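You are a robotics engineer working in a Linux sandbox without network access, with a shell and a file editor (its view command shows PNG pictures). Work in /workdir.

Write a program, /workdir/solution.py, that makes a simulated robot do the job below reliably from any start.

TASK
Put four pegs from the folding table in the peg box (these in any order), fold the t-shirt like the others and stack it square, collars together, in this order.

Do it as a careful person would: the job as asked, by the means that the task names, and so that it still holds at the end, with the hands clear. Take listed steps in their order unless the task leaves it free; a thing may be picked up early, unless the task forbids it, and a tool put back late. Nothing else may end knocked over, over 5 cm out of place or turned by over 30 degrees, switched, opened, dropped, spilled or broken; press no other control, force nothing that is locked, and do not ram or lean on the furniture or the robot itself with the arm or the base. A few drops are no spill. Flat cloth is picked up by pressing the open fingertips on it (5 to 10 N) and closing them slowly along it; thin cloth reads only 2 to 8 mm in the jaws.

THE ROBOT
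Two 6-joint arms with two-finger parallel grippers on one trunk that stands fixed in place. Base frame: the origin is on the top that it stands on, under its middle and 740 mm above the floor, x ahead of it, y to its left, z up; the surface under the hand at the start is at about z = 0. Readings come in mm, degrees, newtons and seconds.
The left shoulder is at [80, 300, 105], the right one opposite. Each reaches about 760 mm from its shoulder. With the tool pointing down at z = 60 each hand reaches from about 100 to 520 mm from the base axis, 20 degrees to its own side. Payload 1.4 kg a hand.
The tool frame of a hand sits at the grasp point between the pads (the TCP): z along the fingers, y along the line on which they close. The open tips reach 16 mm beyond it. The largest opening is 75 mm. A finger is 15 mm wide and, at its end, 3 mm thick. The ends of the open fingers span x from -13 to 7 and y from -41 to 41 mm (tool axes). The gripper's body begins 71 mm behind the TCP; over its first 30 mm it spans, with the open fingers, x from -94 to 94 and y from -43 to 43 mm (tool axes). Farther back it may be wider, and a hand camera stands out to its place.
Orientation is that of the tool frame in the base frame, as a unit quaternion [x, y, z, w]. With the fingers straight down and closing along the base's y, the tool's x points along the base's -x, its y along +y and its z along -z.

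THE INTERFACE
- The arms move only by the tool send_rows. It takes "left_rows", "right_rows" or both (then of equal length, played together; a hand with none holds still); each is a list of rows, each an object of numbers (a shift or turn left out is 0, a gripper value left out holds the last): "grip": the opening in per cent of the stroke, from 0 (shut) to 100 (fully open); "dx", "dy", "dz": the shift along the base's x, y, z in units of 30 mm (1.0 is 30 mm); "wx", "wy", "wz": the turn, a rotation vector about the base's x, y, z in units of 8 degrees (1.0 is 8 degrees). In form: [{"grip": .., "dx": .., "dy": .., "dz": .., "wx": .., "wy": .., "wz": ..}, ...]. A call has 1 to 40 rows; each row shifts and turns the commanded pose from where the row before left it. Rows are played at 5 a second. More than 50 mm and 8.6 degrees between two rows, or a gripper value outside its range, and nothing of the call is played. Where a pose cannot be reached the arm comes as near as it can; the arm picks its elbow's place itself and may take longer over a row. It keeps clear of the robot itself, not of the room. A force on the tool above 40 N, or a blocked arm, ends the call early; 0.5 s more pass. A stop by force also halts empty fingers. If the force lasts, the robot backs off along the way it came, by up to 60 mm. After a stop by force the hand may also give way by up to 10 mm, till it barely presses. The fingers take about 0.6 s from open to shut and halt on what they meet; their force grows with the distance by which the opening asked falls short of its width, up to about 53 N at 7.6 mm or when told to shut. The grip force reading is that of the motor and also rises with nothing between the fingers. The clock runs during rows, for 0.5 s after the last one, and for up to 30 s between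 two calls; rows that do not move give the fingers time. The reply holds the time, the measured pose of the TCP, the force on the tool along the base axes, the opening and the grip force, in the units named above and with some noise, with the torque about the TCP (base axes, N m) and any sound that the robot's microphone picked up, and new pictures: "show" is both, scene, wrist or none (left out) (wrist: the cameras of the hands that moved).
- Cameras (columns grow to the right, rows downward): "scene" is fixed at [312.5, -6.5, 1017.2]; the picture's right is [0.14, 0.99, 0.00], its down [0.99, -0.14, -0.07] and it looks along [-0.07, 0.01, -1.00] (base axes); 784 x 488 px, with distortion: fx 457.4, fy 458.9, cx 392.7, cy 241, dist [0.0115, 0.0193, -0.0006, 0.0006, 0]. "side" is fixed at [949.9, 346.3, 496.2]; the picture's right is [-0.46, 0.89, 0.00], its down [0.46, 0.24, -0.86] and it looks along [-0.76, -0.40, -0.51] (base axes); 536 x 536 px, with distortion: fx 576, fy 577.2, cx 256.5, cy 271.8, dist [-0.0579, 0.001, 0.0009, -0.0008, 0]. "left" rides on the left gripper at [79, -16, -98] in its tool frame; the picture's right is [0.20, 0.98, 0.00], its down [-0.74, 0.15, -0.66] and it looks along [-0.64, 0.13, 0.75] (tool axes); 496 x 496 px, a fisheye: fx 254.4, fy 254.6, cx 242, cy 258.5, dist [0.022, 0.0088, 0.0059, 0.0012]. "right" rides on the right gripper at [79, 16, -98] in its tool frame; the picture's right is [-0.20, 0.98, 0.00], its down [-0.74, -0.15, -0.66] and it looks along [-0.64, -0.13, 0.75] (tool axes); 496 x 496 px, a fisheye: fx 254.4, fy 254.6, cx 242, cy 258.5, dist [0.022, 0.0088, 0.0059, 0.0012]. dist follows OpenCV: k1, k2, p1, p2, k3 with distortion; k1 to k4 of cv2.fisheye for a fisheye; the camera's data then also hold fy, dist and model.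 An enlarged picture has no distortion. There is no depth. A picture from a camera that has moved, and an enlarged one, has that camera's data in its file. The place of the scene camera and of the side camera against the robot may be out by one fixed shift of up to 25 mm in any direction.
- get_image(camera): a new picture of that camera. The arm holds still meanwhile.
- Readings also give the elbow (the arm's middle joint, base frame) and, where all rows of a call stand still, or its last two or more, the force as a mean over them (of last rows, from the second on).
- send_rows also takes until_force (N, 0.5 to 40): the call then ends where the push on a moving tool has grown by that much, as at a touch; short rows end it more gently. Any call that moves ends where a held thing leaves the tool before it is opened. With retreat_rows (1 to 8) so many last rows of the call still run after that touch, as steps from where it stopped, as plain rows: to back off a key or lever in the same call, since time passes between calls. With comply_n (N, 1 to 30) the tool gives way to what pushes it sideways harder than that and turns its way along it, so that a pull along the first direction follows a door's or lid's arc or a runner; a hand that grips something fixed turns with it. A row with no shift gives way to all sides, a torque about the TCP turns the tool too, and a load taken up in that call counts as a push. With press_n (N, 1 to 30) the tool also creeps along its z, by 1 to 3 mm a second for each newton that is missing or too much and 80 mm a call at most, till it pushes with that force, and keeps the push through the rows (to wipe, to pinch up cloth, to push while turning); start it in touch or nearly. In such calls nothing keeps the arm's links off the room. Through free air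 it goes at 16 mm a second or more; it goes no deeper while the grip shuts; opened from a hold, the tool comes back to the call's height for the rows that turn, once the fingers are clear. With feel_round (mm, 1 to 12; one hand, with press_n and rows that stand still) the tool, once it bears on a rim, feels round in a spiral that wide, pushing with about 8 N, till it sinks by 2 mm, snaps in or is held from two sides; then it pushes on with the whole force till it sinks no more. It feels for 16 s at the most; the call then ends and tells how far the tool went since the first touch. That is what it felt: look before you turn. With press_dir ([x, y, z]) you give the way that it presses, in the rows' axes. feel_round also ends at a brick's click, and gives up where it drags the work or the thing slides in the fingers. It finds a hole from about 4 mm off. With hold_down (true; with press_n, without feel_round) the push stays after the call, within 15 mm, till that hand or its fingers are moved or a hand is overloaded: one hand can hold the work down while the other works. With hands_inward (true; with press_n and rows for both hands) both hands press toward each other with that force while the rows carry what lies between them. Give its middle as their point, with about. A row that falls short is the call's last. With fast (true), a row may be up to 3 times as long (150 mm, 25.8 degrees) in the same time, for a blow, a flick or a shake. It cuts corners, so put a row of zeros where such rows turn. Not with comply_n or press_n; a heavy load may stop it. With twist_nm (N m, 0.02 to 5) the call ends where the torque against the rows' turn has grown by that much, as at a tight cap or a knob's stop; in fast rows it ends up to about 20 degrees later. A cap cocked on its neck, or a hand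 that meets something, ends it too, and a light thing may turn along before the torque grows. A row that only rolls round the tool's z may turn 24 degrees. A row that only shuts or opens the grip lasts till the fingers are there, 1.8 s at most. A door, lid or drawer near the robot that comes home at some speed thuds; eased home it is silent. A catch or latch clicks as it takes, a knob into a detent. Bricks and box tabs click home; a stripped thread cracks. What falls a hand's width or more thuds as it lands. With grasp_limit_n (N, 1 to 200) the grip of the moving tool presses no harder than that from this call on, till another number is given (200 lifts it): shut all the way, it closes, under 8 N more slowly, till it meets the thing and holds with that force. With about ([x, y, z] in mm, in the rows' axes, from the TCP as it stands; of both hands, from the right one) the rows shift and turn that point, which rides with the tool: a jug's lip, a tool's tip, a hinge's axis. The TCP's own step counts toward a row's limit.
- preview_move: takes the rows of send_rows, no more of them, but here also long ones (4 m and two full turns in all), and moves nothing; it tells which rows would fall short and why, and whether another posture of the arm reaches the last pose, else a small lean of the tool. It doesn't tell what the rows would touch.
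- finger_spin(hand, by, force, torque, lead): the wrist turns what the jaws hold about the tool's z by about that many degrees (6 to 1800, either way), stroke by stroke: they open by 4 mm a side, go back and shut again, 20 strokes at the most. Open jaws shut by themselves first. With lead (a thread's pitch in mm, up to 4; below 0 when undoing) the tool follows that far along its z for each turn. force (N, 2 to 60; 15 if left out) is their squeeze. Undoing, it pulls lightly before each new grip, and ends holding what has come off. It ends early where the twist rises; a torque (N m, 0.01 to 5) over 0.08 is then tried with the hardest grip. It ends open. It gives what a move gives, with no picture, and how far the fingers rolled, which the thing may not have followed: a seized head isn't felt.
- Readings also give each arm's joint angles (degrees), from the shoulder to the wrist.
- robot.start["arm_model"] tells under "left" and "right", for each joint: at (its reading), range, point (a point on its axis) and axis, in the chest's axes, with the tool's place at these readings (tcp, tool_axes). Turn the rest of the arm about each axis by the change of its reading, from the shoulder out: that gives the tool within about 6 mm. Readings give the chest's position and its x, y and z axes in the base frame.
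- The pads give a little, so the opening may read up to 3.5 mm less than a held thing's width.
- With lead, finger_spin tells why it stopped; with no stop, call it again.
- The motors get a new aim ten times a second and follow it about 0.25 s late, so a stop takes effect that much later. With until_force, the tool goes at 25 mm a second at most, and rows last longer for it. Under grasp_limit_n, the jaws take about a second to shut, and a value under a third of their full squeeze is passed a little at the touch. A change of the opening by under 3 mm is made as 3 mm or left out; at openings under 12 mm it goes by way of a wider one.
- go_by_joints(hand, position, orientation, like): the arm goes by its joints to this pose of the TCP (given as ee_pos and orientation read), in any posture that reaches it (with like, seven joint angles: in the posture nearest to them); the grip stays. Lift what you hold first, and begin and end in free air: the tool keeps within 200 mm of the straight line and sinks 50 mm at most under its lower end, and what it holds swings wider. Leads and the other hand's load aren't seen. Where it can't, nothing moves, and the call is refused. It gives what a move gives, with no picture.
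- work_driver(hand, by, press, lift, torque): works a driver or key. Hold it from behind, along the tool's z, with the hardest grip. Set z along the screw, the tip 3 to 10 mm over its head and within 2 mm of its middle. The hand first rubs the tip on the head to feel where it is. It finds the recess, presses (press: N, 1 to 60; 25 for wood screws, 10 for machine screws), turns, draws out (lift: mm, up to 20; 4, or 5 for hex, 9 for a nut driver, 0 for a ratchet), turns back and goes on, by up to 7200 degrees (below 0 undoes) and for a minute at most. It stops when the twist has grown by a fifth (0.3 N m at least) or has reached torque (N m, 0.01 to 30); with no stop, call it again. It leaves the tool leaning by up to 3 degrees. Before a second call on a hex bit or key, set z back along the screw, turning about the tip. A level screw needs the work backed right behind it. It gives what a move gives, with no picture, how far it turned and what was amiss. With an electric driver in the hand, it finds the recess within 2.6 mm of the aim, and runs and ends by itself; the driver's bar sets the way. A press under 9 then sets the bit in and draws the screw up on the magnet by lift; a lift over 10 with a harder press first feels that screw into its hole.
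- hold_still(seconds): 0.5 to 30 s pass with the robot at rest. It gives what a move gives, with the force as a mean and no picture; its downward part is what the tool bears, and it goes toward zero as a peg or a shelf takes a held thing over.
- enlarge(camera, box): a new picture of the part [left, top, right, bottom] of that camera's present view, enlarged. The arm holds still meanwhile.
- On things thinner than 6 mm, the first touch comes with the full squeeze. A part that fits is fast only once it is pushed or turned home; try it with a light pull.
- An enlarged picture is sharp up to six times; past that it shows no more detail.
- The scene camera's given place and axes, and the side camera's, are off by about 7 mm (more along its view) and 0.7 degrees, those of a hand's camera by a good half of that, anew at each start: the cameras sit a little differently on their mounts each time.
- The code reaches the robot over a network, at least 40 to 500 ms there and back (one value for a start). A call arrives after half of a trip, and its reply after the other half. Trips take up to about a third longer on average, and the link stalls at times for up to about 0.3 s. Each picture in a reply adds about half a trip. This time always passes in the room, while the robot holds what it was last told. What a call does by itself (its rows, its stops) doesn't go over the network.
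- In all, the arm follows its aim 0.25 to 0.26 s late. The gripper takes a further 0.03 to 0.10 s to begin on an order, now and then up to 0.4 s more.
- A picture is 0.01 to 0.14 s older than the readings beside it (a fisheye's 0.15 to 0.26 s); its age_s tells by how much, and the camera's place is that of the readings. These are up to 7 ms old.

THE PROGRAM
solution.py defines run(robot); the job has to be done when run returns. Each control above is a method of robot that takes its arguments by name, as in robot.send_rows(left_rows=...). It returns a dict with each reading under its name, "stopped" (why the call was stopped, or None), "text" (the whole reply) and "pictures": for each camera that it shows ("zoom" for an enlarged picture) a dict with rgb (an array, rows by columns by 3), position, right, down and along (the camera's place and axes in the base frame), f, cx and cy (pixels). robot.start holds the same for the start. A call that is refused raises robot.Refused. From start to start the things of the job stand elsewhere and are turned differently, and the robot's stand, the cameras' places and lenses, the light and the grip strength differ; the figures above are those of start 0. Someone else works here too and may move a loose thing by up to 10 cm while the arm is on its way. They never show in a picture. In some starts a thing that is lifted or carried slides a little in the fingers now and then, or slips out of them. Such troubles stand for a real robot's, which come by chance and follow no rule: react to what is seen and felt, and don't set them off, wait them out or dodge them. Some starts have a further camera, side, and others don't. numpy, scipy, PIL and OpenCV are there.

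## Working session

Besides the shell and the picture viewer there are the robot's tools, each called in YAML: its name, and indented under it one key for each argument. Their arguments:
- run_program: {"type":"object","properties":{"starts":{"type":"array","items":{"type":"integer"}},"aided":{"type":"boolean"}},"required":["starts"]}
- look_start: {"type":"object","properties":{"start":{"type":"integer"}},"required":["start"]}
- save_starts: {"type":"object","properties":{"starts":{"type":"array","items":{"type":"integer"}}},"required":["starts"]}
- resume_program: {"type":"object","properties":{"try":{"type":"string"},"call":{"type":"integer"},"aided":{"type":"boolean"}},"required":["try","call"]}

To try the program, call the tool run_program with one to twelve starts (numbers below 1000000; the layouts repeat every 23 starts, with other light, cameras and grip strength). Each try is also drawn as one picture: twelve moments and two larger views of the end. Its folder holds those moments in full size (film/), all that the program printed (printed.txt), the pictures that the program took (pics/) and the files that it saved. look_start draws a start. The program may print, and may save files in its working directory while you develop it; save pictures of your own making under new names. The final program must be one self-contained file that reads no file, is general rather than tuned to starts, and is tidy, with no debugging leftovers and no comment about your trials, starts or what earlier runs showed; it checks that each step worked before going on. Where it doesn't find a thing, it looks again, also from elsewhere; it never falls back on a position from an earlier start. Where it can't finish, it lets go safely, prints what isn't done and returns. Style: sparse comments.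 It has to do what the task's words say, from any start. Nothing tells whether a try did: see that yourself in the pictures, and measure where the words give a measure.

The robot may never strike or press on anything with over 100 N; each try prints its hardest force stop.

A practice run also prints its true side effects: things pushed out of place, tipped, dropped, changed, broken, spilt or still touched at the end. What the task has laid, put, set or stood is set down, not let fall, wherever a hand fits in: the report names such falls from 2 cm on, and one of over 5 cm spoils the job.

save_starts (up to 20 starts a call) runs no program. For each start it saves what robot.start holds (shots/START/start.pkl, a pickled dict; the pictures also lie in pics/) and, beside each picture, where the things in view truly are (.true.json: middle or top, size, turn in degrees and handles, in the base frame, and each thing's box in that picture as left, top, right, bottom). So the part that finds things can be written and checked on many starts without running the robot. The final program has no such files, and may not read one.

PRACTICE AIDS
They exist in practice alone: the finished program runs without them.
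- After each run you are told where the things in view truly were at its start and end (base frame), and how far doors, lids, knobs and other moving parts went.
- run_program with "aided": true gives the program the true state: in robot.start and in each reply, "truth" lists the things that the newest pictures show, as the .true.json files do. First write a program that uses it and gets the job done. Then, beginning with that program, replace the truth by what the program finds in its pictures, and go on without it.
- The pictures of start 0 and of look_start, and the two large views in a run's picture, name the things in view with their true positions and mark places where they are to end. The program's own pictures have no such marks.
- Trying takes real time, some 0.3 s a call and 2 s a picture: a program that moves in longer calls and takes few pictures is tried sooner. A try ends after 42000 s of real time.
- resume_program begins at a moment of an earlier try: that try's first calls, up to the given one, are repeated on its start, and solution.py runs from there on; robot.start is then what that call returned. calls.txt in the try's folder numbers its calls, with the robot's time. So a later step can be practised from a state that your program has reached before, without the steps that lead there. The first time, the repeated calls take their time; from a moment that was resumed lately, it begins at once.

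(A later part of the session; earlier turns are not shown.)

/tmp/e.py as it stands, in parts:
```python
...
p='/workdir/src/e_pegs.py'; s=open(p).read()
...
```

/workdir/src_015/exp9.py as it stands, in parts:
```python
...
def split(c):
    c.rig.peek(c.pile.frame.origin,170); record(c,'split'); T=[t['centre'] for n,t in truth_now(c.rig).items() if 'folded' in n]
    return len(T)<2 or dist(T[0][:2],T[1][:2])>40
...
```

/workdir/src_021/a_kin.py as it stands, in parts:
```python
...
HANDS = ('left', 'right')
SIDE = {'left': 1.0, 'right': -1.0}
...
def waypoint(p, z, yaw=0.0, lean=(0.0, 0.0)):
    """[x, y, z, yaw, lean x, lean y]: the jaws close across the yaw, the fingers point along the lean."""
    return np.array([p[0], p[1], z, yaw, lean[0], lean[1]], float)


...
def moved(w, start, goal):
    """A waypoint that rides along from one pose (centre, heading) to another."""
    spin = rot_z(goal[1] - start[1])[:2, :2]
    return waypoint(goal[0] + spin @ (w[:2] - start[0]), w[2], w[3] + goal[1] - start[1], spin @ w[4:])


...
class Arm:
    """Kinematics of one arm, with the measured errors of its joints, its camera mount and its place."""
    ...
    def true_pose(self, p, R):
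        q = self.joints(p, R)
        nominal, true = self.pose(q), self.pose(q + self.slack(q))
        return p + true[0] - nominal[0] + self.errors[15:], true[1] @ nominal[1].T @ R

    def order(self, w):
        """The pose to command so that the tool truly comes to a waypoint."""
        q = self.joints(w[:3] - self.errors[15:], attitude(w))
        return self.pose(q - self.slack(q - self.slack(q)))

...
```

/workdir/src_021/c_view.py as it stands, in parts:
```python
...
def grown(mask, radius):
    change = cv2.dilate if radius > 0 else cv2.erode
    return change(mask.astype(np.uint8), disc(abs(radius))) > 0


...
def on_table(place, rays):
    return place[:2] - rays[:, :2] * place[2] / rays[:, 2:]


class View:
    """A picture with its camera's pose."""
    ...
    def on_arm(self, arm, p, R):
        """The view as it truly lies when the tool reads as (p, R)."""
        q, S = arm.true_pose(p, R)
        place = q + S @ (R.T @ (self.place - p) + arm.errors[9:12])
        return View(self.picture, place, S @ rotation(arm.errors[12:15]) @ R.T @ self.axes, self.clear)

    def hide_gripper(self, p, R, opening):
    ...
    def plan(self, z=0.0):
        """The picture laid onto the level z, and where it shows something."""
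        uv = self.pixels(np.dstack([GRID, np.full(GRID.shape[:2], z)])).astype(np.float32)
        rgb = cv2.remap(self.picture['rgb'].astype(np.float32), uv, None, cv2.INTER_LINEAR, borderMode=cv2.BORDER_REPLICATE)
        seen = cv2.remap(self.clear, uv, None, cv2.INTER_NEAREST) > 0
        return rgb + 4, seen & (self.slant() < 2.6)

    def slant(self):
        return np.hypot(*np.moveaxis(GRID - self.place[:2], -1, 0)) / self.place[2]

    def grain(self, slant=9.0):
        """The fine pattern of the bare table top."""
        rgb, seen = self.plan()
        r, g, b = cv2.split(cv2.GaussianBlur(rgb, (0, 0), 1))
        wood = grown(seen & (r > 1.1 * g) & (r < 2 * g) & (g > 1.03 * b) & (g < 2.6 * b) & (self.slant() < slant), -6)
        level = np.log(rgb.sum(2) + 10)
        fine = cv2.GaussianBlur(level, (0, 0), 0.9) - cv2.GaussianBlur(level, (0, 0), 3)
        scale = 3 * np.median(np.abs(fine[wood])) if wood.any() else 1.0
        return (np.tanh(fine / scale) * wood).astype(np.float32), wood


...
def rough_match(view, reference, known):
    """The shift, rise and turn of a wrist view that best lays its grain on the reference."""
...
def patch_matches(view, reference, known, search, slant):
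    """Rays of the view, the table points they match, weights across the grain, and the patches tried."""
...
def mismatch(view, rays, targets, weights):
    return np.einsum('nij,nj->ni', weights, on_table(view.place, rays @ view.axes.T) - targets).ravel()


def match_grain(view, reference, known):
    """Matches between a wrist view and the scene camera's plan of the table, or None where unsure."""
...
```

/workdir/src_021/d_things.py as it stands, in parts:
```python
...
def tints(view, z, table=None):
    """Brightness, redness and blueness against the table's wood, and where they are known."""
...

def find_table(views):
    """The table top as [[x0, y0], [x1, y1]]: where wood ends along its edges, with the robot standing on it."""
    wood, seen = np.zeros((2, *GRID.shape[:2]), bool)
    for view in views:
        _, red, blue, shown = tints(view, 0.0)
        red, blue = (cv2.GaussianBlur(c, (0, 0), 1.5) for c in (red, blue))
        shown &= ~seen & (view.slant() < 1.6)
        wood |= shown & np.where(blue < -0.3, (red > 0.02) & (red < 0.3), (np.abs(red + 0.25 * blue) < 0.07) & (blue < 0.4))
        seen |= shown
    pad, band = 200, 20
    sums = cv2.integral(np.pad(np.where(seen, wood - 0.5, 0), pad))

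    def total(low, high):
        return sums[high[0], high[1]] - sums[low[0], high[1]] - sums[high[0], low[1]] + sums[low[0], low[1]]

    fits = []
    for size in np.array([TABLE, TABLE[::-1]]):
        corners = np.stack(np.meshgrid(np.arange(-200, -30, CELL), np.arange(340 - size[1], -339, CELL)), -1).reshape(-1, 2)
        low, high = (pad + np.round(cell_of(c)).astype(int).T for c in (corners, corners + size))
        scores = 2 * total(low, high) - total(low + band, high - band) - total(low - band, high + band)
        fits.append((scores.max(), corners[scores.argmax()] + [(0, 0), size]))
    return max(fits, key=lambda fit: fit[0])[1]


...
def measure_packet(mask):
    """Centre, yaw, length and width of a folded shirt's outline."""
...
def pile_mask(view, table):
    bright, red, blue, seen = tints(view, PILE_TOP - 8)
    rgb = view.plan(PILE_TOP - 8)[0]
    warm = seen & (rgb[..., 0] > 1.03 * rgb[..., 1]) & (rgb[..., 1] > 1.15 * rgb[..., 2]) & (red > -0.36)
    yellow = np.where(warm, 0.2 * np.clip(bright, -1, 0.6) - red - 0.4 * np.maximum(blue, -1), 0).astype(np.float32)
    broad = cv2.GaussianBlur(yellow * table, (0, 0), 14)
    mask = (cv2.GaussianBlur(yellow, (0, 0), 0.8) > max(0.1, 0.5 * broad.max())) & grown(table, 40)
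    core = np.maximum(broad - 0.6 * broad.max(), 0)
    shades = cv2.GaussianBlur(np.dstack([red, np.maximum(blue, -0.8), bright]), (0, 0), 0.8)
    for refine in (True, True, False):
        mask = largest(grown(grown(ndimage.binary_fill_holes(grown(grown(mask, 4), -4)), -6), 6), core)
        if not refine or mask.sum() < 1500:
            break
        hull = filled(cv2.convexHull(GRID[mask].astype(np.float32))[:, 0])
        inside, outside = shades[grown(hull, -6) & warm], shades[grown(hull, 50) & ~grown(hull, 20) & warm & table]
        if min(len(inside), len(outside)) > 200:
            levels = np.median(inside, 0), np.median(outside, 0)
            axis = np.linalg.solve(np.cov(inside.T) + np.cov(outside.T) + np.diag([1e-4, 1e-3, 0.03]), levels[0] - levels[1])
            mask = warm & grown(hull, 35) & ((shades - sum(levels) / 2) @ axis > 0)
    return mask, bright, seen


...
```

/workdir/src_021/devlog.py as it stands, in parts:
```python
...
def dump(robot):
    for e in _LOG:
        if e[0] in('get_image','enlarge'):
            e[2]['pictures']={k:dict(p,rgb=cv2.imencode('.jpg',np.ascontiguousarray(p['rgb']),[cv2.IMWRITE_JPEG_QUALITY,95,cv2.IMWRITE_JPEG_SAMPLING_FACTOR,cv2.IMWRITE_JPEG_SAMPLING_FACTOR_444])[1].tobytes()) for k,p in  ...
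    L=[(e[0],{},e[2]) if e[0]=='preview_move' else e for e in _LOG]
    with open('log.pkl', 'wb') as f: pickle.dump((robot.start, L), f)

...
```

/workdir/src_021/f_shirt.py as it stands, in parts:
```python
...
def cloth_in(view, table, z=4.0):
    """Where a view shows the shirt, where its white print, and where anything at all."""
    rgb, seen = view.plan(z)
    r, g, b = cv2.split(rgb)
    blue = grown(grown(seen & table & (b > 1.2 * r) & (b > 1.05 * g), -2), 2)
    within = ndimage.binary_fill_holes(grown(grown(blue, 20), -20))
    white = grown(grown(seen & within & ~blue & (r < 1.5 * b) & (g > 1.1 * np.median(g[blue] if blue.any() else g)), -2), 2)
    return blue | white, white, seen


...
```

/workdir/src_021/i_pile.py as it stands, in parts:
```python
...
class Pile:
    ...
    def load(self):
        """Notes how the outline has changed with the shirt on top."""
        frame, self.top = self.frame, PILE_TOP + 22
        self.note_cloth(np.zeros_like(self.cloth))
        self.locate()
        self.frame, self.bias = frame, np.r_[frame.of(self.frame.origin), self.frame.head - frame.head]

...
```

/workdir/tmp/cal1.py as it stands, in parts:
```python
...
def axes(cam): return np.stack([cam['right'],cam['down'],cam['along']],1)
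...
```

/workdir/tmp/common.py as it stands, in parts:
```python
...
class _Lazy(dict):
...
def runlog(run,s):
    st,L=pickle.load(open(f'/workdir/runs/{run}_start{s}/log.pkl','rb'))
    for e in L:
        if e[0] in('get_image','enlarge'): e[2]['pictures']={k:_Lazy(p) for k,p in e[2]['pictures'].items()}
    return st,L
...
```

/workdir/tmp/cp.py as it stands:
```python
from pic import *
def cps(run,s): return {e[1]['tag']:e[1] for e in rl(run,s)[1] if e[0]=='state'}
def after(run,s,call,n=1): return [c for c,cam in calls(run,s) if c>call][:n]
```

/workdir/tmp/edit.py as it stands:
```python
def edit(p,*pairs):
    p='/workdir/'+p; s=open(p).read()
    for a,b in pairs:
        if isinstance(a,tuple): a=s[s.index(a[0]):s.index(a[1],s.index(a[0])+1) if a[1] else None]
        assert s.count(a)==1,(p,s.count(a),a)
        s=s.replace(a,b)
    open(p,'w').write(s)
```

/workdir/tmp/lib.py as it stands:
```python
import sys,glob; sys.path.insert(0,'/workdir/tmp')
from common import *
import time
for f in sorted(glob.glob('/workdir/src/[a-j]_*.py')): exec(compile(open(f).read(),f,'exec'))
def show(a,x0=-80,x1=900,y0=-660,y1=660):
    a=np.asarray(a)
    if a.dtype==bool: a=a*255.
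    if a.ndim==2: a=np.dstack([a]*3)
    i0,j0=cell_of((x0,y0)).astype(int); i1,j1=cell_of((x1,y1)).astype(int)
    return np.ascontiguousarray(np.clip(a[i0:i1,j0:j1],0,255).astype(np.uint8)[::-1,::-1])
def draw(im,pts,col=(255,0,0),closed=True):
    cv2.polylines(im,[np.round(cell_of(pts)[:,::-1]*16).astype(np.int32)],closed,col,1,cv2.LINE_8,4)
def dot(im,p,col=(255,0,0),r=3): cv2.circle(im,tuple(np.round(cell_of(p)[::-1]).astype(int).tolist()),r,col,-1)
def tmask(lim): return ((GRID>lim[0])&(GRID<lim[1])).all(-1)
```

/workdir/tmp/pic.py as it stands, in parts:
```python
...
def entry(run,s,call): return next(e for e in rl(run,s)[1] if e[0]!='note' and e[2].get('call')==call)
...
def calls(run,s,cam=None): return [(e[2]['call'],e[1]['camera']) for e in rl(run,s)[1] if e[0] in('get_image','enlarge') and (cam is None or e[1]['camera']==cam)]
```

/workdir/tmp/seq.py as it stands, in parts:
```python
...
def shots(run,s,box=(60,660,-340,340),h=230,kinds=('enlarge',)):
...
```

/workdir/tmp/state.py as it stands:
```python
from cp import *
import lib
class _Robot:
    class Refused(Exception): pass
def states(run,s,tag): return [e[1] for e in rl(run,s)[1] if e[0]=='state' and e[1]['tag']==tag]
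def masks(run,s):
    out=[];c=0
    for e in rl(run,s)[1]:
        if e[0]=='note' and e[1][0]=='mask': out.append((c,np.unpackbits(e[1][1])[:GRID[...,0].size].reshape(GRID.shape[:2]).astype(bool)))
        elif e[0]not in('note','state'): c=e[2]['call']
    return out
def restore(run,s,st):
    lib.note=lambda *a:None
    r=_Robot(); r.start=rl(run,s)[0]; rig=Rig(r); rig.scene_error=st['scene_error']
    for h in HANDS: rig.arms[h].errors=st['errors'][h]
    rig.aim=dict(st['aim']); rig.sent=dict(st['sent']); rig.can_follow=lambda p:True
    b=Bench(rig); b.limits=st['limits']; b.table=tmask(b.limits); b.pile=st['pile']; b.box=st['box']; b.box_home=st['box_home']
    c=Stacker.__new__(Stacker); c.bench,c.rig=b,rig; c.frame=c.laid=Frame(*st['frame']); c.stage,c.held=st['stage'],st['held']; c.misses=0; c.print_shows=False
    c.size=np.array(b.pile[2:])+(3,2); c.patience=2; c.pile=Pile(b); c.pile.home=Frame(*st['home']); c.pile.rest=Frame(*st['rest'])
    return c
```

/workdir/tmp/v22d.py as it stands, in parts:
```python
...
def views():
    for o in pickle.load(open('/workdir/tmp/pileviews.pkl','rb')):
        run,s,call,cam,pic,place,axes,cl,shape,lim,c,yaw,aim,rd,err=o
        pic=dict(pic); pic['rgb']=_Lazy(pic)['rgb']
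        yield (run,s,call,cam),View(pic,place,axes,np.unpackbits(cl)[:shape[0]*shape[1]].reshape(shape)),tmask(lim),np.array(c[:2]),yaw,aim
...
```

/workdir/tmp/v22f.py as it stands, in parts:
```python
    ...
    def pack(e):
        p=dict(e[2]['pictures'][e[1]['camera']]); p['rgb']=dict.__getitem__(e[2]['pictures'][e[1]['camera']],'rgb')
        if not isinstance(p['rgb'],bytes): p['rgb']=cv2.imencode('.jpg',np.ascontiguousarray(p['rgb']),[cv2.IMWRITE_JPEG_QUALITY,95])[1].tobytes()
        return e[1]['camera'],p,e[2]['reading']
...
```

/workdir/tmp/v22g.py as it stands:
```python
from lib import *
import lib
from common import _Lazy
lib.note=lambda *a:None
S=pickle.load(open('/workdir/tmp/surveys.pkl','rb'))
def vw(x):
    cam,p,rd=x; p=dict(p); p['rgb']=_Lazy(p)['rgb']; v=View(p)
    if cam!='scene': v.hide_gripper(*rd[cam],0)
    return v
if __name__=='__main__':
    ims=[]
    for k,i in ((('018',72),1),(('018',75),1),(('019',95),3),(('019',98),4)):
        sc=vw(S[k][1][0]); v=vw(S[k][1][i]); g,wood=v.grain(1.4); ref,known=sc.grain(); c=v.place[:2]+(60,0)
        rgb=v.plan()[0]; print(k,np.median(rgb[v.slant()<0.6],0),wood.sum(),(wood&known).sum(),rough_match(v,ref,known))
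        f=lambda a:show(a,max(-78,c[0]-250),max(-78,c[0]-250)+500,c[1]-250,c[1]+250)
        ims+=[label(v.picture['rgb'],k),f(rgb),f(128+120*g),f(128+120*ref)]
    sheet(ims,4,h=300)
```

View /workdir/tmp/a.png

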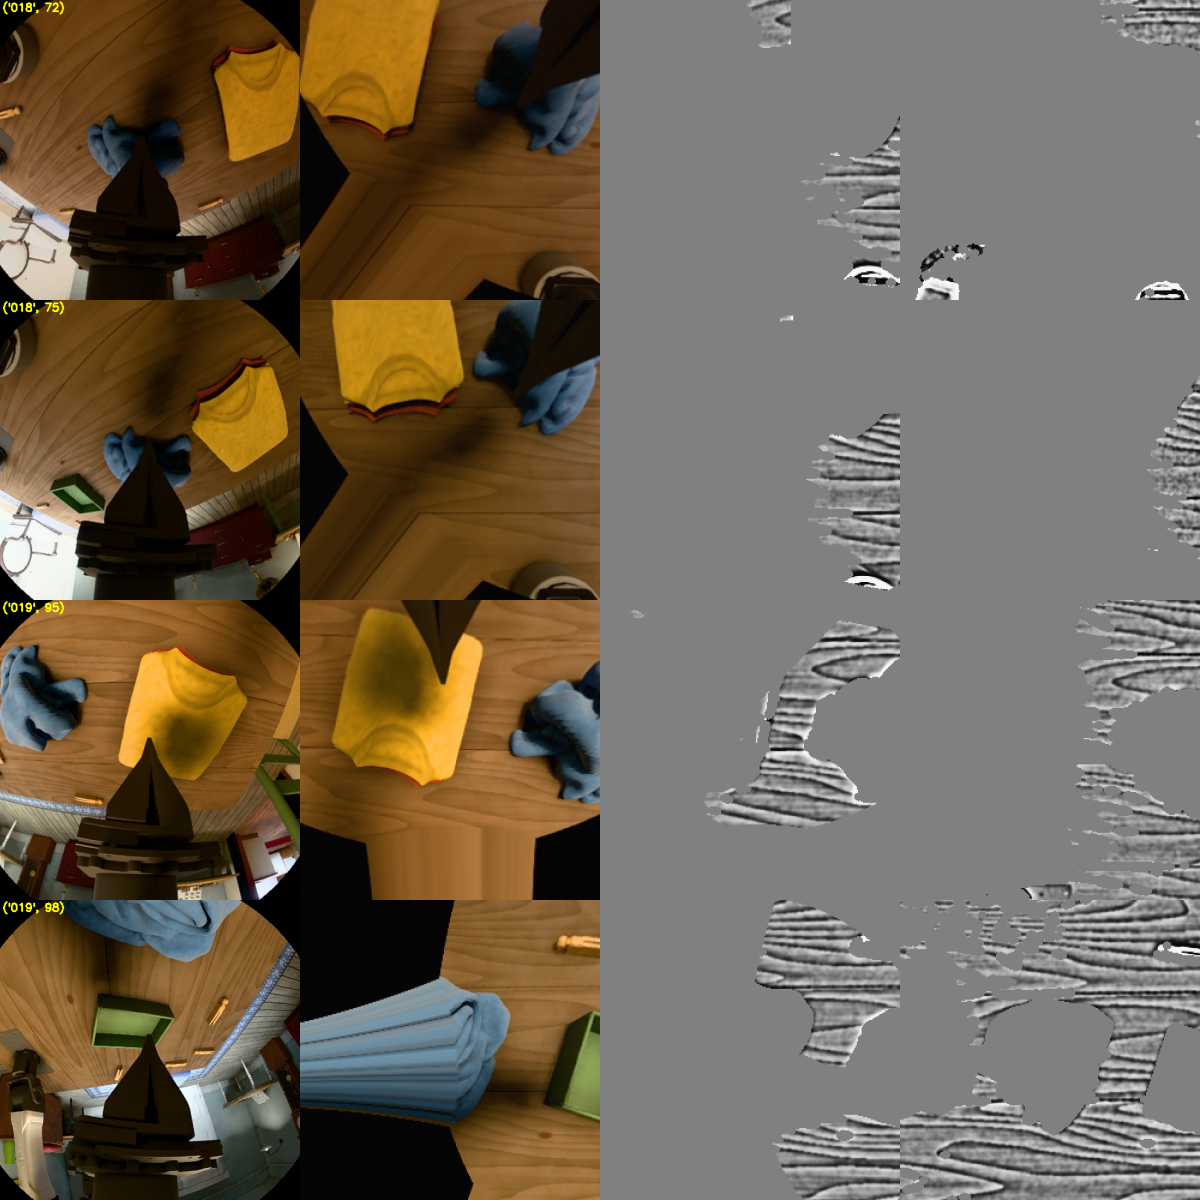

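```bash
cd /workdir; cat tmp/edit.py; cat > tmp/e22a.py <<'E'
from edit import edit
edit('src/c_view.py',
("""        rgb, seen = self.plan()
        r, g, b = cv2.split(cv2.GaussianBlur(rgb, (0, 0), 1))
        wood = grown(seen & (r > 1.1 * g) & (r < 2 * g) & (g > 1.03 * b) & (g < 2.6 * b) & (self.slant() < slant), -6)
        level = np.log(rgb.sum(2) + 10)
""","""        rgb, seen = self.plan()
        r, g, b = cv2.split(cv2.GaussianBlur(rgb, (0, 0), 1))
        bright, red, blue = (cv2.GaussianBlur(tint, (0, 0), 1.5) for tint in tints(self, 0.0)[:3])
        bare = (g < 2.6 * b) | (yellowness(bright, red, blue) < 0.15) & (np.abs(red) < 0.15)
        wood = grown(seen & bare & (r > 1.1 * g) & (r < 2.3 * g) & (g > 1.03 * b) & (self.slant() < slant), -6)
        level = np.log(rgb.sum(2) + 10)
"""))
edit('src/d_things.py',
("def find_table(views):","""def yellowness(bright, red, blue):
    return 0.2 * np.clip(bright, -1, 0.6) - red - 0.4 * np.maximum(blue, -1)


def find_table(views):"""),
("""    warm = seen & (rgb[..., 0] > 1.03 * rgb[..., 1]) & (rgb[..., 1] > 1.15 * rgb[..., 2]) & (red > -0.36)
    yellow = np.where(warm, 0.2 * np.clip(bright, -1, 0.6) - red - 0.4 * np.maximum(blue, -1), 0).astype(np.float32)
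""","""    r, g, b = cv2.split(rgb)
    warm = seen & (g > 1.15 * b) & ((r > 1.03 * g) & (red > -0.36) | (r > 250))
    yellow = np.where(warm, yellowness(bright, red, blue), 0).astype(np.float32)
"""))
E
python3 tmp/e22a.py; cat > tmp/cal7.py <<'E'
from v22g import *
import sys
part=int(sys.argv[1]); out={}
for k in sorted(S)[part::2]:
    P=S[k][1]; scene=vw(P[0]); T=tmask(find_table([scene])); ref,known=scene.grain(); shots=[]; txt=[]
    for x in P[1:]:
        v=vw(x); m=match_grain(v,ref,known&T); txt.append(x[0][0]+('-' if m is None else str(len(m[0]))))
        v.picture={a:b for a,b in v.picture.items() if a!='rgb'}; v.clear=0
        if m is not None: shots.append((x[0],x[2][x[0]],v,m))
    scene.picture={a:b for a,b in scene.picture.items() if a!='rgb'}; scene.clear=0
    out[k]=(scene,shots); print(*k,*txt,flush=True)
pickle.dump(out,open(f'/workdir/tmp/shots{part}.pkl','wb'))
E
export OMP_NUM_THREADS=1; (python3 tmp/cal7.py 0 > tmp/o1.txt &  python3 tmp/cal7.py 1 > tmp/o2.txt; wait); sort tmp/o1.txt tmp/o2.txt
```

```text
def edit(p,*pairs):
    p='/workdir/'+p; s=open(p).read()
    for a,b in pairs:
        if isinstance(a,tuple): a=s[s.index(a[0]):s.index(a[1],s.index(a[0])+1) if a[1] else None]
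        assert s.count(a)==1,(p,s.count(a),a)
        s=s.replace(a,b)
    open(p,'w').write(s)
018 69 l150 l130 l163 l144 l117 l147 r191 r124 r116 r113 r120 r196
018 70 l100 l53 l65 l162 l- l- r167 r121 r130 r85 r123 r171
018 71 l153 l113 l113 l105 l98 l112 r215 r183 r125 r145 r- r194
018 72 l99 l91 l- l165 l67 l147 l167 l- l- r136 r173 r139 r- r79 r68
018 73 l253 l171 l100 l89 l108 l150 r140 r91 r86 r116 r45 r123
018 75 l159 l87 l44 l117 l52 l134 l160 l72 l120 r128 r133 r131 r99 r79 r104
018 76 l196 l89 l95 l117 l- l112 r200 r120 r109 r121 r81 r186
018 77 l- l83 l116 l98 l85 l- r118 r91 r- r99 r97 r127
018 82 l187 l90 l121 l100 l103 l202 r231 r141 r167 r168 r72 r176
018 87 l129 l67 l- l91 l74 l159 r171 r86 r123 r84 r87 r179
018 88 l172 l165 l136 l97 l135 l175 r154 r120 r115 r177 r83 r125
018 90 l186 l134 l174 l141 l48 l152 r219 r140 r146 r128 r93 r200
019 100 l136 l126 l135 l92 l117 l157 r130 r114 r- r118 r86 r115
019 105 l176 l87 l111 l104 l104 l189 r218 r130 r137 r154 r70 r170
019 106 l228 l90 l92 l- l48 l145 r245 r100 r- r98 r- r204
019 110 l142 l77 l- l99 l81 l164 r175 r86 r129 r84 r96 r182
019 112 l151 l- l114 l72 l- l124 r131 r71 r85 r74 r- r129
019 113 l165 l72 l66 l165 l35 l149 r208 r153 r- r94 r104 r139
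019 92 l- l106 l136 l148 l124 l153 r176 r111 r116 r- r114 r203
019 93 l147 l83 l94 l180 l- l159 r191 r127 r126 r106 r127 r224
019 95 l167 l100 l62 l165 l74 l160 l188 r225 r181 r143 r- r- r164
019 96 l240 l164 l97 l82 l177 l144 r170 r109 r63 r120 r38 r129
019 98 l166 l102 l84 l121 l50 l128 l169 r218 r149 r125 r127 r66 r163
019 99 l222 l103 l115 l121 l74 l137 r178 r108 r105 r123 r73 r167
021 117 l166 l122 l120 l134 l109 l140 r231 r184 r- r148 r- r193
021 120 l164 l92 l98 l140 l78 l139 r228 r156 r- r- r67 r166
021 124 l193 l62 l48 l141 l100 l147 r224 r139 r105 r- r61 r145
021 125 l131 l31 l48 l92 l39 l133 r195 r74 r116 r62 r64 r137
021 126 l194 l103 l- l- l49 l114 r171 r86 r80 r123 r26 r98
021 127 l183 l112 l130 l127 l50 l154 r228 r134 r- r90 r- r155
021 130 l177 l90 l82 l135 l94 l157 r231 r133 r- r132 r97 r197
021 131 l174 l141 l183 l130 l- l216 r165 r128 r- r119 r- r174
021 132 l165 l129 l146 l107 l98 l156 r196 r119 r91 r112 r121 r193
021 134 l189 l178 l132 l83 l183 l155 r138 r116 r130 r166 r74 r119
021 135 l151 l- l86 l87 l82 l121 r154 r85 r102 r79 r- r139
021 137 l204 l89 l81 l101 l61 l118 r192 r- r83 r151 r68 r143
```

```bash
cd /workdir; cat > tmp/v22h.py <<'E'
from v22g import *
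from v22d import views
import sys,functools
@functools.lru_cache(1)
def refof(k):
    sc=vw(S[k][1][0]).moved(S[k][0]); return sc.grain()
def refine(view,reference,known,change):
    for search, slant, spread in ((5, 0.8, 2.0), (5, 1.1, 1.5), (4, 1.4, 1.0), (3, 1.6, 0.5)):
        found = patch_matches(view.moved(change), reference, known, search, slant)
        if found is None: return None,0,0
        change = optimize.least_squares(lambda x: np.r_[mismatch(view.moved(x), *found[:3]), x[:3] / 60, x[3:] / 8], change, loss='cauchy', f_scale=spread).x
    close = np.abs(mismatch(view.moved(change), *found[:3])).reshape(-1, 2).max(1) < 0.8
    return (change if close.sum() > max(25, 0.55 * found[3]) else None),close.sum(),found[3]
seen={}
for k,v,T,c,yaw,aim in views():
    if k[3]=='scene' or k[1]%2!=int(sys.argv[1]) or k[:2] in(('018',82),('019',100)): continue
    seen[k[:2]]=seen.get(k[:2],0)+1
    if seen[k[:2]]>3 and k[1]!=126: continue
    ref,known=refof(k[:2]); known=known&T; t=time.time()
    ch,n,tr=refine(v,ref,known,np.zeros(6)); how='0'
    if ch is None:
        r=rough_match(v,ref,known); how='r'
        if r is not None: ch,n,tr=refine(v,ref,known,r)
    t=time.time()-t
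    def meas(v):
        m=pile_mask(v,T)[0]&grown(T,10)
        if m.sum()<5000: return 'MISS'
        cc,y,l,w=measure_packet(m); return f'({cc[0]-c[0]:.0f},{cc[1]-c[1]:.0f}) {l:.0f}x{w:.0f}'
    print(*k,'x',round(c[0]),meas(v),'->',how,f'{n}/{tr}',None if ch is None else meas(v.moved(ch)),f'{t:.1f}s',flush=True)
E
export OMP_NUM_THREADS=1; (python3 tmp/v22h.py 0 > tmp/o1.txt &  python3 tmp/v22h.py 1 > tmp/o2.txt; wait); sort tmp/o1.txt tmp/o2.txt | sed 's/right/r/;s/left/l/'
```

```text
018 69 30 l x 452 (6,2) 222x185 -> r 34/222 None 3.2s
018 71 30 l x 491 (4,2) 220x182 -> r 20/28 None 2.2s
018 73 106 r x 681 (-1,-5) 219x180 -> 0 57/63 (0,-4) 222x182 0.9s
018 73 205 r x 681 (-0,-5) 220x180 -> 0 56/65 (-0,-4) 221x183 0.9s
018 73 30 r x 681 (-1,-5) 219x181 -> 0 54/69 (-0,-4) 221x184 0.9s
018 75 113 r x 395 (9,7) 224x185 -> 0 138/152 (5,1) 222x182 1.0s
018 75 67 r x 395 (8,8) 222x186 -> 0 139/151 (5,2) 220x183 1.0s
018 77 106 r x 710 (2,-3) 220x179 -> 0 40/51 (-0,-2) 221x181 0.8s
018 77 142 l x 710 (-4,-4) 216x180 -> r 0/0 None 1.1s
018 77 30 r x 710 (-1,-2) 220x179 -> 0 52/55 (-0,-2) 221x181 0.8s
018 87 30 l x 314 (2,-0) 221x184 -> 0 122/213 (0,4) 221x184 1.0s
019 105 30 l x 367 (7,-0) 223x185 -> 0 161/184 (2,2) 222x185 1.0s
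019 113 136 r x 469 (1,7) 225x188 -> 0 88/103 (-4,5) 223x187 0.9s
019 113 147 l x 451 (2,2) 223x183 -> r 17/17 None 2.5s
019 113 239 l x 490 (1,-1) 222x184 -> r 30/61 None 2.5s
019 93 30 l x 358 (9,1) 223x184 -> 0 48/48 (2,4) 224x186 0.7s
019 93 321 l x 512 (8,1) 221x182 -> r 0/0 None 1.1s
019 93 332 l x 470 (8,-3) 226x188 -> 0 110/155 (1,-0) 224x186 0.9s
019 95 129 l x 361 (9,5) 222x184 -> 0 119/135 (3,6) 222x183 1.0s
019 95 143 l x 371 (11,9) 222x183 -> 0 69/77 (4,7) 222x183 1.0s
019 95 32 l x 361 (10,5) 221x183 -> 0 98/106 (3,5) 223x183 1.0s
019 99 116 l x 416 (3,-1) 217x180 -> 0 82/103 (0,-2) 217x182 0.8s
019 99 195 l x 416 (2,0) 218x181 -> 0 77/98 (1,-1) 217x182 0.8s
019 99 30 l x 416 (3,-0) 218x182 -> 0 68/88 (0,-2) 218x182 1.1s
021 117 109 l x 491 (1,3) 219x184 -> r 13/89 None 2.5s
021 117 198 l x 491 (2,3) 219x182 -> r 15/89 None 2.5s
021 117 30 l x 491 (2,3) 221x184 -> r 19/69 None 2.6s
021 125 144 l x 706 (3,-3) 220x186 -> r 0/0 None 1.3s
021 125 190 l x 706 (3,-3) 221x186 -> r 0/0 None 1.2s
021 125 30 r x 706 (2,-4) 217x178 -> 0 29/29 (1,-3) 218x178 0.7s
021 127 30 l x 460 (5,0) 220x183 -> 0 72/124 (4,1) 221x185 1.0s
021 131 30 l x 429 (5,3) 220x183 -> 0 121/158 (3,4) 219x183 1.0s
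021 135 109 l x 363 (7,2) 220x186 -> 0 93/141 (-0,2) 218x184 1.0s
021 135 250 l x 363 (6,1) 220x186 -> 0 102/161 (-1,4) 218x183 1.0s
021 135 30 l x 363 (7,1) 220x185 -> r 66/146 None 2.9s
021 137 131 r x 681 (4,-4) 216x180 -> 0 81/113 (0,-1) 216x180 0.8s
021 137 257 r x 685 (4,-4) 216x180 -> 0 70/111 (1,-2) 216x180 0.9s
021 137 30 r x 681 (5,-4) 215x180 -> 0 64/83 (1,-2) 215x180 0.8sTraceback (most recent call last):
  File "/workdir/tmp/v22h.py", line 19, in <module>
    ref,known=refof(k[:2]); known=known&T; t=time.time()
              ~~~~~^^^^^^^
  File "/workdir/tmp/v22h.py", line 6, in refof
    sc=vw(S[k][1][0]).moved(S[k][0]); return sc.grain()
          ~^^^
KeyError: ('017', 54)
```

```bash
cd /workdir; sed -i "s/if k\[3\]=='scene' or/if k[0]=='017' or k[3]=='scene' or/" tmp/v22h.py; export OMP_NUM_THREADS=1; python3 tmp/v22h.py 0 | sed 's/right/r/;s/left/l/'
```

```text
018 70 30 l x 358 (12,-0) 223x186 -> r 0/0 None 1.2s
018 70 108 l x 358 (12,-0) 224x185 -> r 0/0 None 1.2s
018 70 196 l x 357 (12,0) 224x185 -> r 0/0 None 1.2s
018 72 36 l x 361 (31,18) 226x187 -> r 50/59 (-2,11) 223x184 1.8s
018 76 30 l x 416 (7,-0) 221x183 -> 0 63/77 (3,7) 223x186 0.8s
018 88 30 r x 720 (1,-1) 215x179 -> 0 78/127 (-4,-1) 217x181 0.9s
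018 88 134 r x 720 (0,-1) 215x178 -> 0 66/115 (-4,-1) 216x179 1.2s
018 88 141 l x 720 (-5,3) 216x183 -> 0 152/224 (-3,0) 218x186 1.4s
019 106 30 l x 387 (2,0) 223x185 -> 0 111/152 (-2,3) 223x185 1.3s
019 106 106 l x 387 (2,0) 224x186 -> 0 122/163 (-2,3) 224x186 1.1s
019 106 285 l x 387 (2,-1) 221x183 -> 0 127/168 (-2,3) 221x184 1.2s
019 110 30 l x 314 (4,1) 222x186 -> 0 75/134 (1,4) 223x185 1.1s
019 112 30 l x 363 (8,1) 221x184 -> r 53/233 None 4.3s
019 112 227 r x 457 (-3,4) 214x188 -> r 68/218 None 4.1s
019 112 244 l x 437 (25,13) 303x247 -> r 60/141 None 4.1s
019 92 30 l x 452 (4,2) 222x184 -> 0 82/111 (1,4) 220x182 1.1s
019 96 30 r x 681 (-1,-3) 218x178 -> 0 115/141 (-5,-3) 219x180 1.3s
021 120 30 l x 424 (6,-1) 221x184 -> 0 53/55 (3,0) 220x184 1.2s
021 120 155 r x 424 (-0,5) 223x187 -> 0 49/50 (1,1) 220x184 1.1s
021 124 30 l x 408 (6,2) 218x181 -> 0 30/33 (2,-1) 219x180 0.9s
021 124 108 l x 408 (7,3) 218x180 -> 0 30/33 (2,-1) 218x180 1.0s
021 124 189 l x 408 (6,2) 218x181 -> 0 31/34 (2,-2) 219x181 1.0s
021 126 41 l x 691 (-45,7) 195x153 -> r 52/77 (-3,0) 219x181 3.1s
021 126 123 r x 691 (-1,-5) 218x184 -> r 35/135 None 3.7s
021 130 30 l x 430 (2,-0) 220x182 -> r 11/13 None 3.5s
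021 130 106 l x 430 (3,1) 221x183 -> 0 31/32 (-3,-0) 214x179 1.2s
021 130 252 l x 430 (2,1) 221x183 -> 0 29/30 (-3,-0) 214x179 0.9s
021 132 30 l x 442 (6,3) 222x185 -> 0 147/250 (1,5) 221x184 1.2s
021 134 30 r x 720 (-0,0) 216x180 -> 0 113/122 (-4,-0) 218x180 1.1s
021 134 138 l x 720 (-6,3) 215x182 -> 0 185/218 (-3,1) 218x185 1.2s
021 134 141 r x 720 (-0,-4) 217x182 -> 0 136/184 (-1,-2) 218x182 1.1s
```

```bash
cd /workdir; cat > tmp/cal8.py <<'E'
from lib import *
import lib,sys
lib.note=lambda *a:None
S={**pickle.load(open('/workdir/tmp/shots0.pkl','rb')),**pickle.load(open('/workdir/tmp/shots1.pkl','rb'))}
HOM={}
import re
SV=pickle.load(open('/workdir/tmp/surveys.pkl','rb'))
def homes(k):
    try: return pickle.load(open(f'/workdir/tmp/home_{k[0]}_{k[1]}.pkl','rb'))
    except Exception:
        st=runlog(*k)[0]; H={h:(np.array(st[h+'_ee_pos'],float),Rot.from_quat(st[h+'_orientation']).as_matrix()) for h in HANDS}
        pickle.dump(H,open(f'/workdir/tmp/home_{k[0]}_{k[1]}.pkl','wb')); return H
def fit(scene,shots,H,anchor=2,spread=None,usual=None):
    arms={h:Arm(h) for h in HANDS}
    spread = np.r_[[15.0] * 3, [0.6] * 3, np.tile([1.5] * 6 + [0.5] * 3 + [2.5] * 3 + [0.3] * 3 + [25] * 3, 2)] if spread is None else spread
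    if usual is None: usual = np.zeros(42); usual[[12, 30]] = 0.8
    E={}
    def residuals(x):
        arms['left'].errors, arms['right'].errors = x[6:24], x[24:]
        true_scene, parts = scene.moved(x[:6]), [(x - usual) / spread]
        parts += [(arms[hand].true_pose(p, R)[0] - p) / anchor for hand, (p, R) in H.items()]
        for i,(hand, reading, view, (rays, targets, weights)) in enumerate(shots):
            sights = (np.c_[targets, np.zeros(len(targets))] - scene.place) @ scene.axes @ true_scene.axes.T
            error = mismatch(view.on_arm(arms[hand], *reading), rays, on_table(true_scene.place, sights), weights); E[hand,i]=np.mean(error**2)
            parts.append(6 * np.arcsinh(error / 2) / math.sqrt(len(error)))
        return np.concatenate(parts)
    r = optimize.least_squares(residuals, usual, x_scale=spread, max_nfev=30); residuals(r.x)
    return r.x,arms,[np.sqrt(np.mean([e for (h,i),e in E.items() if h==hand])).round(2) for hand in HANDS],r.cost
if __name__=='__main__':
  for k in sorted(S)[int(sys.argv[1])::2]:
    H=homes(k); x,arms,rms,c=fit(*S[k],H); x2,arms2,rms2,c2=fit(*S[k],H,anchor=12)
    d=[(arms2[h].true_pose(*H[h])[0]-H[h][0]).round().astype(int).tolist() for h in HANDS]
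    print(*k,*rms,round(c),'| free',*rms2,round(c2),d,x2[:3].round(),flush=True)
E
export OMP_NUM_THREADS=1; (python3 tmp/cal8.py 0 > tmp/o1.txt &  python3 tmp/cal8.py 1 > tmp/o2.txt; wait); sort tmp/o1.txt tmp/o2.txt
```

```text
018 69 0.51 0.61 26 | free 0.51 0.61 25 [[-2, 3, 0], [-8, 0, 0]] [ 15.  -9. -16.]
018 70 0.49 0.52 28 | free 0.45 0.53 25 [[-4, 4, 0], [-5, -6, 2]] [ 7.  5. 15.]
018 71 0.4 0.45 14 | free 0.39 0.45 13 [[-4, -1, -4], [-3, -1, 1]] [12.  5. -6.]
018 72 0.41 0.37 21 | free 0.4 0.35 17 [[-8, 0, 5], [-4, -9, -2]] [11. 18.  8.]
018 73 0.44 0.61 41 | free 0.46 0.6 33 [[-5, -2, 8], [2, 1, -8]] [  7.   4. -15.]
018 75 0.53 0.4 23 | free 0.53 0.39 23 [[-1, 0, -4], [-2, -1, 0]] [  8.   1. -11.]
018 76 0.45 0.4 27 | free 0.45 0.39 25 [[-4, 1, -5], [-2, -1, -2]] [ 13.  -1. -15.]
018 77 0.37 0.49 15 | free 0.37 0.5 14 [[0, 2, -1], [-4, 4, 4]] [  9.  -9. -16.]
018 82 0.48 0.63 29 | free 0.48 0.63 27 [[-7, 4, -3], [-1, 3, 0]] [  8. -15. -23.]
018 87 0.33 0.58 19 | free 0.31 0.56 16 [[-7, 0, 4], [1, 4, 4]] [14. -3.  4.]
018 88 0.59 0.57 25 | free 0.59 0.57 24 [[-2, -3, 0], [-1, 1, 1]] [7. 2. 2.]
018 90 0.48 0.45 23 | free 0.48 0.46 20 [[-2, 2, 8], [-5, -4, 0]] [6. 3. 0.]
019 100 0.51 0.5 25 | free 0.51 0.47 23 [[-3, 1, 2], [1, 5, -6]] [  6.  -7. -19.]
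019 105 0.48 0.57 22 | free 0.47 0.56 20 [[-9, 4, 2], [-5, -2, 1]] [20. -5. -1.]
019 106 0.52 0.64 25 | free 0.53 0.62 24 [[-6, 5, 0], [-3, 1, -3]] [ 16.  -8. -12.]
019 110 0.34 0.63 24 | free 0.32 0.63 20 [[-4, -2, 3], [1, 3, -8]] [  8.   0. -29.]
019 112 0.45 0.42 13 | free 0.46 0.41 12 [[-4, 1, 3], [-4, -3, -2]] [10.  3. -7.]
019 113 0.41 0.36 16 | free 0.4 0.35 14 [[-1, 3, 2], [-3, -2, -3]] [ 1. -1. 11.]
019 92 0.53 0.54 21 | free 0.52 0.54 19 [[-2, 1, 0], [-10, -5, 0]] [19.  4.  9.]
019 93 0.49 0.56 31 | free 0.48 0.56 26 [[-8, 5, 6], [-3, -2, 9]] [10. -3.  7.]
019 95 0.5 0.44 20 | free 0.48 0.43 17 [[-3, 1, 2], [-7, -6, 6]] [9. 6. 2.]
019 96 0.54 0.67 36 | free 0.53 0.66 34 [[-9, -2, 4], [-2, -1, -1]] [21.  9. -0.]
019 98 0.44 0.46 21 | free 0.43 0.44 19 [[-9, 3, -2], [-4, -4, 3]] [ 27.   2. -18.]
019 99 0.36 0.43 24 | free 0.35 0.42 22 [[-1, 3, 3], [-4, 4, -3]] [ 12. -17. -15.]
021 117 0.4 0.34 13 | free 0.4 0.32 11 [[-3, 3, 4], [0, 2, 7]] [  6.  -8. -13.]
021 120 0.35 0.6 21 | free 0.34 0.6 21 [[-3, 3, 0], [-1, -1, 0]] [ 10.  -2. -20.]
021 124 0.55 0.44 26 | free 0.55 0.44 25 [[-1, -2, 5], [-1, -1, 3]] [ 3.  6. -4.]
021 125 0.46 0.52 22 | free 0.45 0.5 19 [[0, 0, -5], [-5, 2, -7]] [ 12.  -5. -23.]
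021 126 1.25 0.6 46 | free 1.22 0.59 43 [[-1, -3, -6], [-7, 0, -6]] [23.  3. -5.]
021 127 0.51 0.48 26 | free 0.5 0.47 21 [[0, -3, 3], [-4, 0, -10]] [8. 7. 4.]
021 130 0.45 0.31 14 | free 0.44 0.3 13 [[3, 0, -3], [-2, 4, -3]] [  4.  -9. -25.]
021 131 0.65 0.29 25 | free 0.66 0.31 24 [[-3, -2, 5], [2, -5, 0]] [ 0. 14.  5.]
021 132 0.4 0.31 17 | free 0.39 0.3 15 [[0, 2, -3], [-5, 2, -3]] [  8.  -9. -18.]
021 134 0.57 0.57 35 | free 0.55 0.56 33 [[-9, -3, -4], [-2, -1, -3]] [23.  9. -0.]
021 135 0.43 0.47 16 | free 0.43 0.47 15 [[-7, 1, 2], [-4, -4, 1]] [ 16.   5. -21.]
021 137 0.52 0.52 25 | free 0.52 0.51 22 [[-5, 4, 6], [-7, -1, 6]] [16. -6.  1.]
```

```bash
cd /workdir; cat > tmp/cal9.py <<'E'
from cal8 import *
from v22g import vw
from state import *
k=('021',126); scene,shots=S[k]; H=homes(k); sc=vw(SV[k][1][0]); ref,known=sc.grain(); known&=tmask(find_table([sc]))
x,arms,rms,c=fit(scene,shots,H); print(x[6:24].round(1),rms)
extra=[]
for call,cam in calls(*k,'left'):
    if call<30: continue
    e=entry(*k,call); p=e[2]['pictures']['left']; v=View(dict(p,rgb=p['rgb'])); v.hide_gripper(*e[2]['reading']['left'],e[2]['widths']['left'])
    m=match_grain(v,ref,known); print(call,e[2]['reading']['left'][0],p.get('age_s'),m and len(m[0]))
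    if m is not None: extra.append(('left',e[2]['reading']['left'],v,m))
def rep(x,arms):
    ts=scene.moved(x[:6])
    for h,rd,v,(rays,tg,w) in shots+extra:
        if h!='left': continue
        sights=(np.c_[tg,np.zeros(len(tg))]-scene.place)@scene.axes@ts.axes.T; va=v.on_arm(arms[h],*rd); t=on_table(ts.place,sights)
        y=optimize.least_squares(lambda y:np.r_[mismatch(va.moved(y),rays,t,w),y[:3]/60,y[3:]/8],np.zeros(6)).x
        print('  ',rd[0].round(),round(float(np.sqrt(np.mean(mismatch(va,rays,t,w)**2))),1),y.round(1))
rep(x,arms)
x,arms,rms,c=fit(scene,shots+extra,H); print(x[:6].round(1),x[6:24].round(1),rms); rep(x,arms)
E
python3 tmp/cal9.py
```

```text
[  0.2   2.   -2.1  -1.9  -1.2   0.    1.4   0.1   0.2  -1.2  -0.3   2.2
  -0.3  -0.4   0.  -15.8   5.2   5.1] [np.float64(1.25), np.float64(0.6)]
39 [323.4 194.8 286. ] 0.209 161
41 [566.5  11.9 297.9] 0.221 51
61 [150.7 153.8  73.8] 0.203 None
67 [303.   -9.3  91.2] 0.209 50
76 [388.3 173.1  85.4] 0.212 94
82 [283.    6.6  87.7] 0.222 61
132 [450.2  77.7 300.9] 0.23 100
   [232.  98. 160.] 1.1 [-9.3  1.2 -3.5 -0.7 -1.6  0.4]
   [418. 130. 160.] 1.3 [-9.4 -1.4  2.6  0.1 -2.4  0.5]
   [492. 110. 159.] 1.3 [-4.1  3.5  9.9  0.1 -1.7  0.2]
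   [209. -48. 151.] 1.2 [-9.5 -1.1 -4.7 -0.1 -1.4  0.5]
   [323. 195. 286.] 1.5 [-9.5 -4.8 -1.   0.7 -1.9  0.6]
   [566.  12. 298.] 16.3 [-7.5  3.9 25.7 -1.5 -4.   1.1]
   [303.  -9.  91.] 1.8 [-5.4  0.1  2.6 -0.8 -1.9  0.3]
   [388. 173.  85.] 1.7 [-10.8  -0.9   0.9  -0.1  -2.6   0.3]
   [283.   7.  88.] 3.1 [-7.  -0.2 -0.7 -1.  -2.   0.6]
   [450.  78. 301.] 7.3 [-8.4  1.7  5.9 -0.3 -1.8  0.6]
[42.7 -0.4 -9.5  0.3  2.1  0.1] [  0.5   0.3  -1.6  -2.1  -0.2   0.1  -0.1  -1.3  -1.   -1.6  -1.7   3.7
   0.    0.2   0.  -16.3   3.5  -3. ] [np.float64(2.82), np.float64(0.47)]
   [232.  98. 160.] 1.3 [-0.2 -0.4 -0.6 -0.3 -0.3  0.1]
   [418. 130. 160.] 0.7 [-2.3 -2.1 -1.1  0.6 -0.2  0.3]
   [492. 110. 159.] 0.4 [ 4.  -0.  -0.2  0.1  0.6 -0.4]
   [209. -48. 151.] 8.2 [-1.8 -1.7 -6.6  1.3 -0.1  0.2]
   [323. 195. 286.] 0.6 [-0.4 -5.6  0.8  0.7  0.2  0.3]
   [566.  12. 298.] 2.5 [ 3.6  0.8  5.6 -0.1 -0.3  0.6]
   [303.  -9.  91.] 0.9 [ 1.7 -1.3 -2.  -0.1 -0.1  0.1]
   [388. 173.  85.] 0.8 [-5.3 -1.2  0.1  0.2 -0.7  0.1]
   [283.   7.  88.] 1.2 [-0.2 -0.  -2.4  0.  -0.5  0.4]
   [450.  78. 301.] 0.9 [ 3.1 -3.1 -1.5  0.1  0.4 -0.3]
```

```bash
cd /workdir; cat > tmp/cal10.py <<'E'
from cal8 import *
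from v22g import vw
from common import _Lazy
PV=pickle.load(open('/workdir/tmp/pileviews.pkl','rb'))
for k in sorted(S)[int(sys.argv[1])::2]:
    scene,shots=S[k]; H=homes(k); sc=vw(SV[k][1][0]); ref,known=sc.grain(); known&=tmask(find_table([sc])); extra={}
    for run,s,call,cam,pic,place,axes,cl,shape,lim,c,yaw,aim,rd,err in PV:
        if (run,s)!=k or cam=='scene' or cam in extra or np.hypot(*aim[4:])<35: continue
        pic=dict(pic); pic['rgb']=_Lazy(pic)['rgb']; v=View(pic); v.hide_gripper(*rd,0); m=match_grain(v,ref,known)
        if m is not None: extra[cam]=(cam,rd,v,m)
    if not extra: continue
    x,arms,rms,c=fit(scene,shots,H); x2,arms2,rms2,c2=fit(scene,shots+list(extra.values()),H); out=[]
    for h in extra:
        for w in (waypoint((300,50*SIDE[h]),16,0),waypoint((530,75*SIDE[h]),16,-45*SIDE[h],(25,-25*SIDE[h])),waypoint((640,0),16,-30*SIDE[h],(40,-20*SIDE[h]))):
            o=arms[h].order(w); out.append((arms2[h].true_pose(*o)[0]-w[:3]).round().astype(int).tolist())
    print(*k,*[h[0] for h in extra],*rms,'->',*rms2,(x2-x)[:3].round().astype(int),str(out).replace(' ',''),flush=True)
E
export OMP_NUM_THREADS=1; (python3 tmp/cal10.py 0 > tmp/o1.txt &  python3 tmp/cal10.py 1 > tmp/o2.txt; wait); sort tmp/o1.txt tmp/o2.txt
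```

```text
018 73 r 0.44 0.61 -> 0.44 0.61 [ 1 -1  0] [[0,1,0],[0,1,1],[0,1,1]]
018 77 r l 0.37 0.49 -> 0.37 0.48 [ 2  0 -1] [[0,0,0],[0,0,0],[0,0,0],[0,0,0],[0,0,0],[0,0,1]]
018 82 r 0.48 0.63 -> 0.48 0.78 [ 2  0 -3] [[1,0,0],[1,0,0],[0,-1,-1]]
018 88 r 0.59 0.57 -> 0.6 0.6 [-1  0  0] [[0,1,0],[0,0,0],[0,0,0]]
019 100 l 0.51 0.5 -> 0.48 0.5 [1 0 0] [[0,0,0],[0,0,0],[0,0,0]]
019 113 r 0.41 0.36 -> 0.4 0.55 [ 1 -3 -2] [[1,1,-1],[1,1,-1],[0,1,0]]
019 93 r 0.49 0.56 -> 0.49 0.56 [ 1 -1  0] [[0,0,0],[0,0,0],[0,0,0]]
019 95 r l 0.5 0.44 -> 0.46 0.39 [ 1  1 -2] [[1,0,-1],[1,0,-2],[0,0,-2],[1,-1,-1],[1,0,0],[1,1,0]]
019 96 r 0.54 0.67 -> 0.56 0.63 [ 1 -4  1] [[1,1,0],[1,0,0],[0,0,1]]
019 99 r 0.36 0.43 -> 0.35 0.43 [ 2 -1  0] [[1,0,0],[1,0,0],[1,-1,1]]
021 120 r 0.35 0.6 -> 0.35 0.58 [ 0 -1  0] [[0,0,0],[1,-1,0],[-7,-5,-2]]
021 125 r 0.46 0.52 -> 0.46 0.47 [ 1 -1  0] [[0,0,0],[0,0,0],[0,0,1]]
021 126 l r 1.25 0.6 -> 4.13 0.53 [11 -9 -9] [[3,0,4],[5,-1,18],[2,0,30],[1,-2,-1],[1,-2,-2],[2,-2,-3]]
021 130 r 0.45 0.31 -> 0.45 0.32 [ 1 -1  0] [[0,0,0],[0,0,0],[0,0,0]]
021 134 r 0.57 0.57 -> 0.6 0.58 [-1 -2 -1] [[1,0,0],[0,0,0],[0,0,0]]
021 137 r 0.52 0.52 -> 0.52 0.49 [ 0 -1  1] [[0,1,0],[0,1,0],[-1,1,0]]
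```

```bash
cd /workdir; cat > tmp/cal11.py <<'E'
from cal8 import *
k=('021',126); scene,shots=S[k]; H=homes(k)
for i in range(4):
    t=time.time(); x,arms,rms,c=fit(scene,shots[:i]+shots[i+1:],H); print(i,rms,round(c),x[:6].round(1),x[6:24].round(1),f'{time.time()-t:.0f}s')
E
python3 tmp/cal11.py; grep -E "send_rows" runs/021_start126/log.txt | sed -n 1,9p | cut -c1-200
```

```text
0 [np.float64(1.05), np.float64(0.62)] 35 [24.1  5.7 -3.1  0.   1.2  0.3] [  1.1   1.2  -0.9  -2.6   0.2   0.6   0.5  -0.   -0.   -1.6  -0.5   3.8
  -0.1  -0.   -0.  -14.7   6.2   4.1] 3s
1 [np.float64(1.17), np.float64(0.62)] 38 [23.6  1.9  4.2  0.3  1.1  0.2] [  0.1   1.8  -2.2  -1.8  -1.2  -0.3   1.4   0.1   0.2   0.8   2.    1.6
  -0.4  -0.2  -0.1 -16.    3.7   4.4] 3s
2 [np.float64(1.14), np.float64(0.62)] 38 [23.7  0.5  3.4  0.3  1.1  0.3] [  0.6   1.9  -2.4  -1.4  -0.7   0.4   1.7   0.1   0.2  -2.3  -1.4   2.
  -0.1  -0.5   0.  -15.2   6.4   3.9] 3s
3 [np.float64(0.33), np.float64(0.63)] 21 [20.8 -2.5 -3.9  0.5  0.8 -0.2] [  0.   -0.6  -1.   -2.2  -0.1  -0.4   0.5  -0.1  -0.   -0.6  -1.1   0.7
  -0.   -0.    0.  -13.4   0.1  -5.2] 3s
  #1 t=2.9 +9s send_rows 11 l[113, 588, 196] w74.9 F[1, 1, -1] r[111, -591, 199] w74.9 F[0, -2, 1]
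  #3 t=6.8 +10s send_rows 11 l[232, 98, 160] w0.0 F[-1, 1, -1]
  #5 t=12.4 +14s send_rows 11 l[418, 130, 160] w0.0 F[-9, 3, -4]
  #7 t=17.1 +10s send_rows 7 l[333, 240, 157] w0.0 F[3, -1, 0]
  #9 t=22.3 +14s send_rows 11 l[328, -110, 158] w0.0 F[-1, 1, 0]
  #11 t=26.1 +11s send_rows 7 l[492, 110, 159] w0.0 F[2, -1, 1]
  #13 t=30.7 +10s send_rows 8 l[209, -48, 151] w0.0 F[-1, 4, -5]
  #15 t=37.3 +15s send_rows 15 l[111, 590, 200] w0.0 F[-1, -1, 0]
  #16 t=40.5 +8s send_rows 11 r[227, -98, 162] w0.0 F[-2, 0, -1]
```

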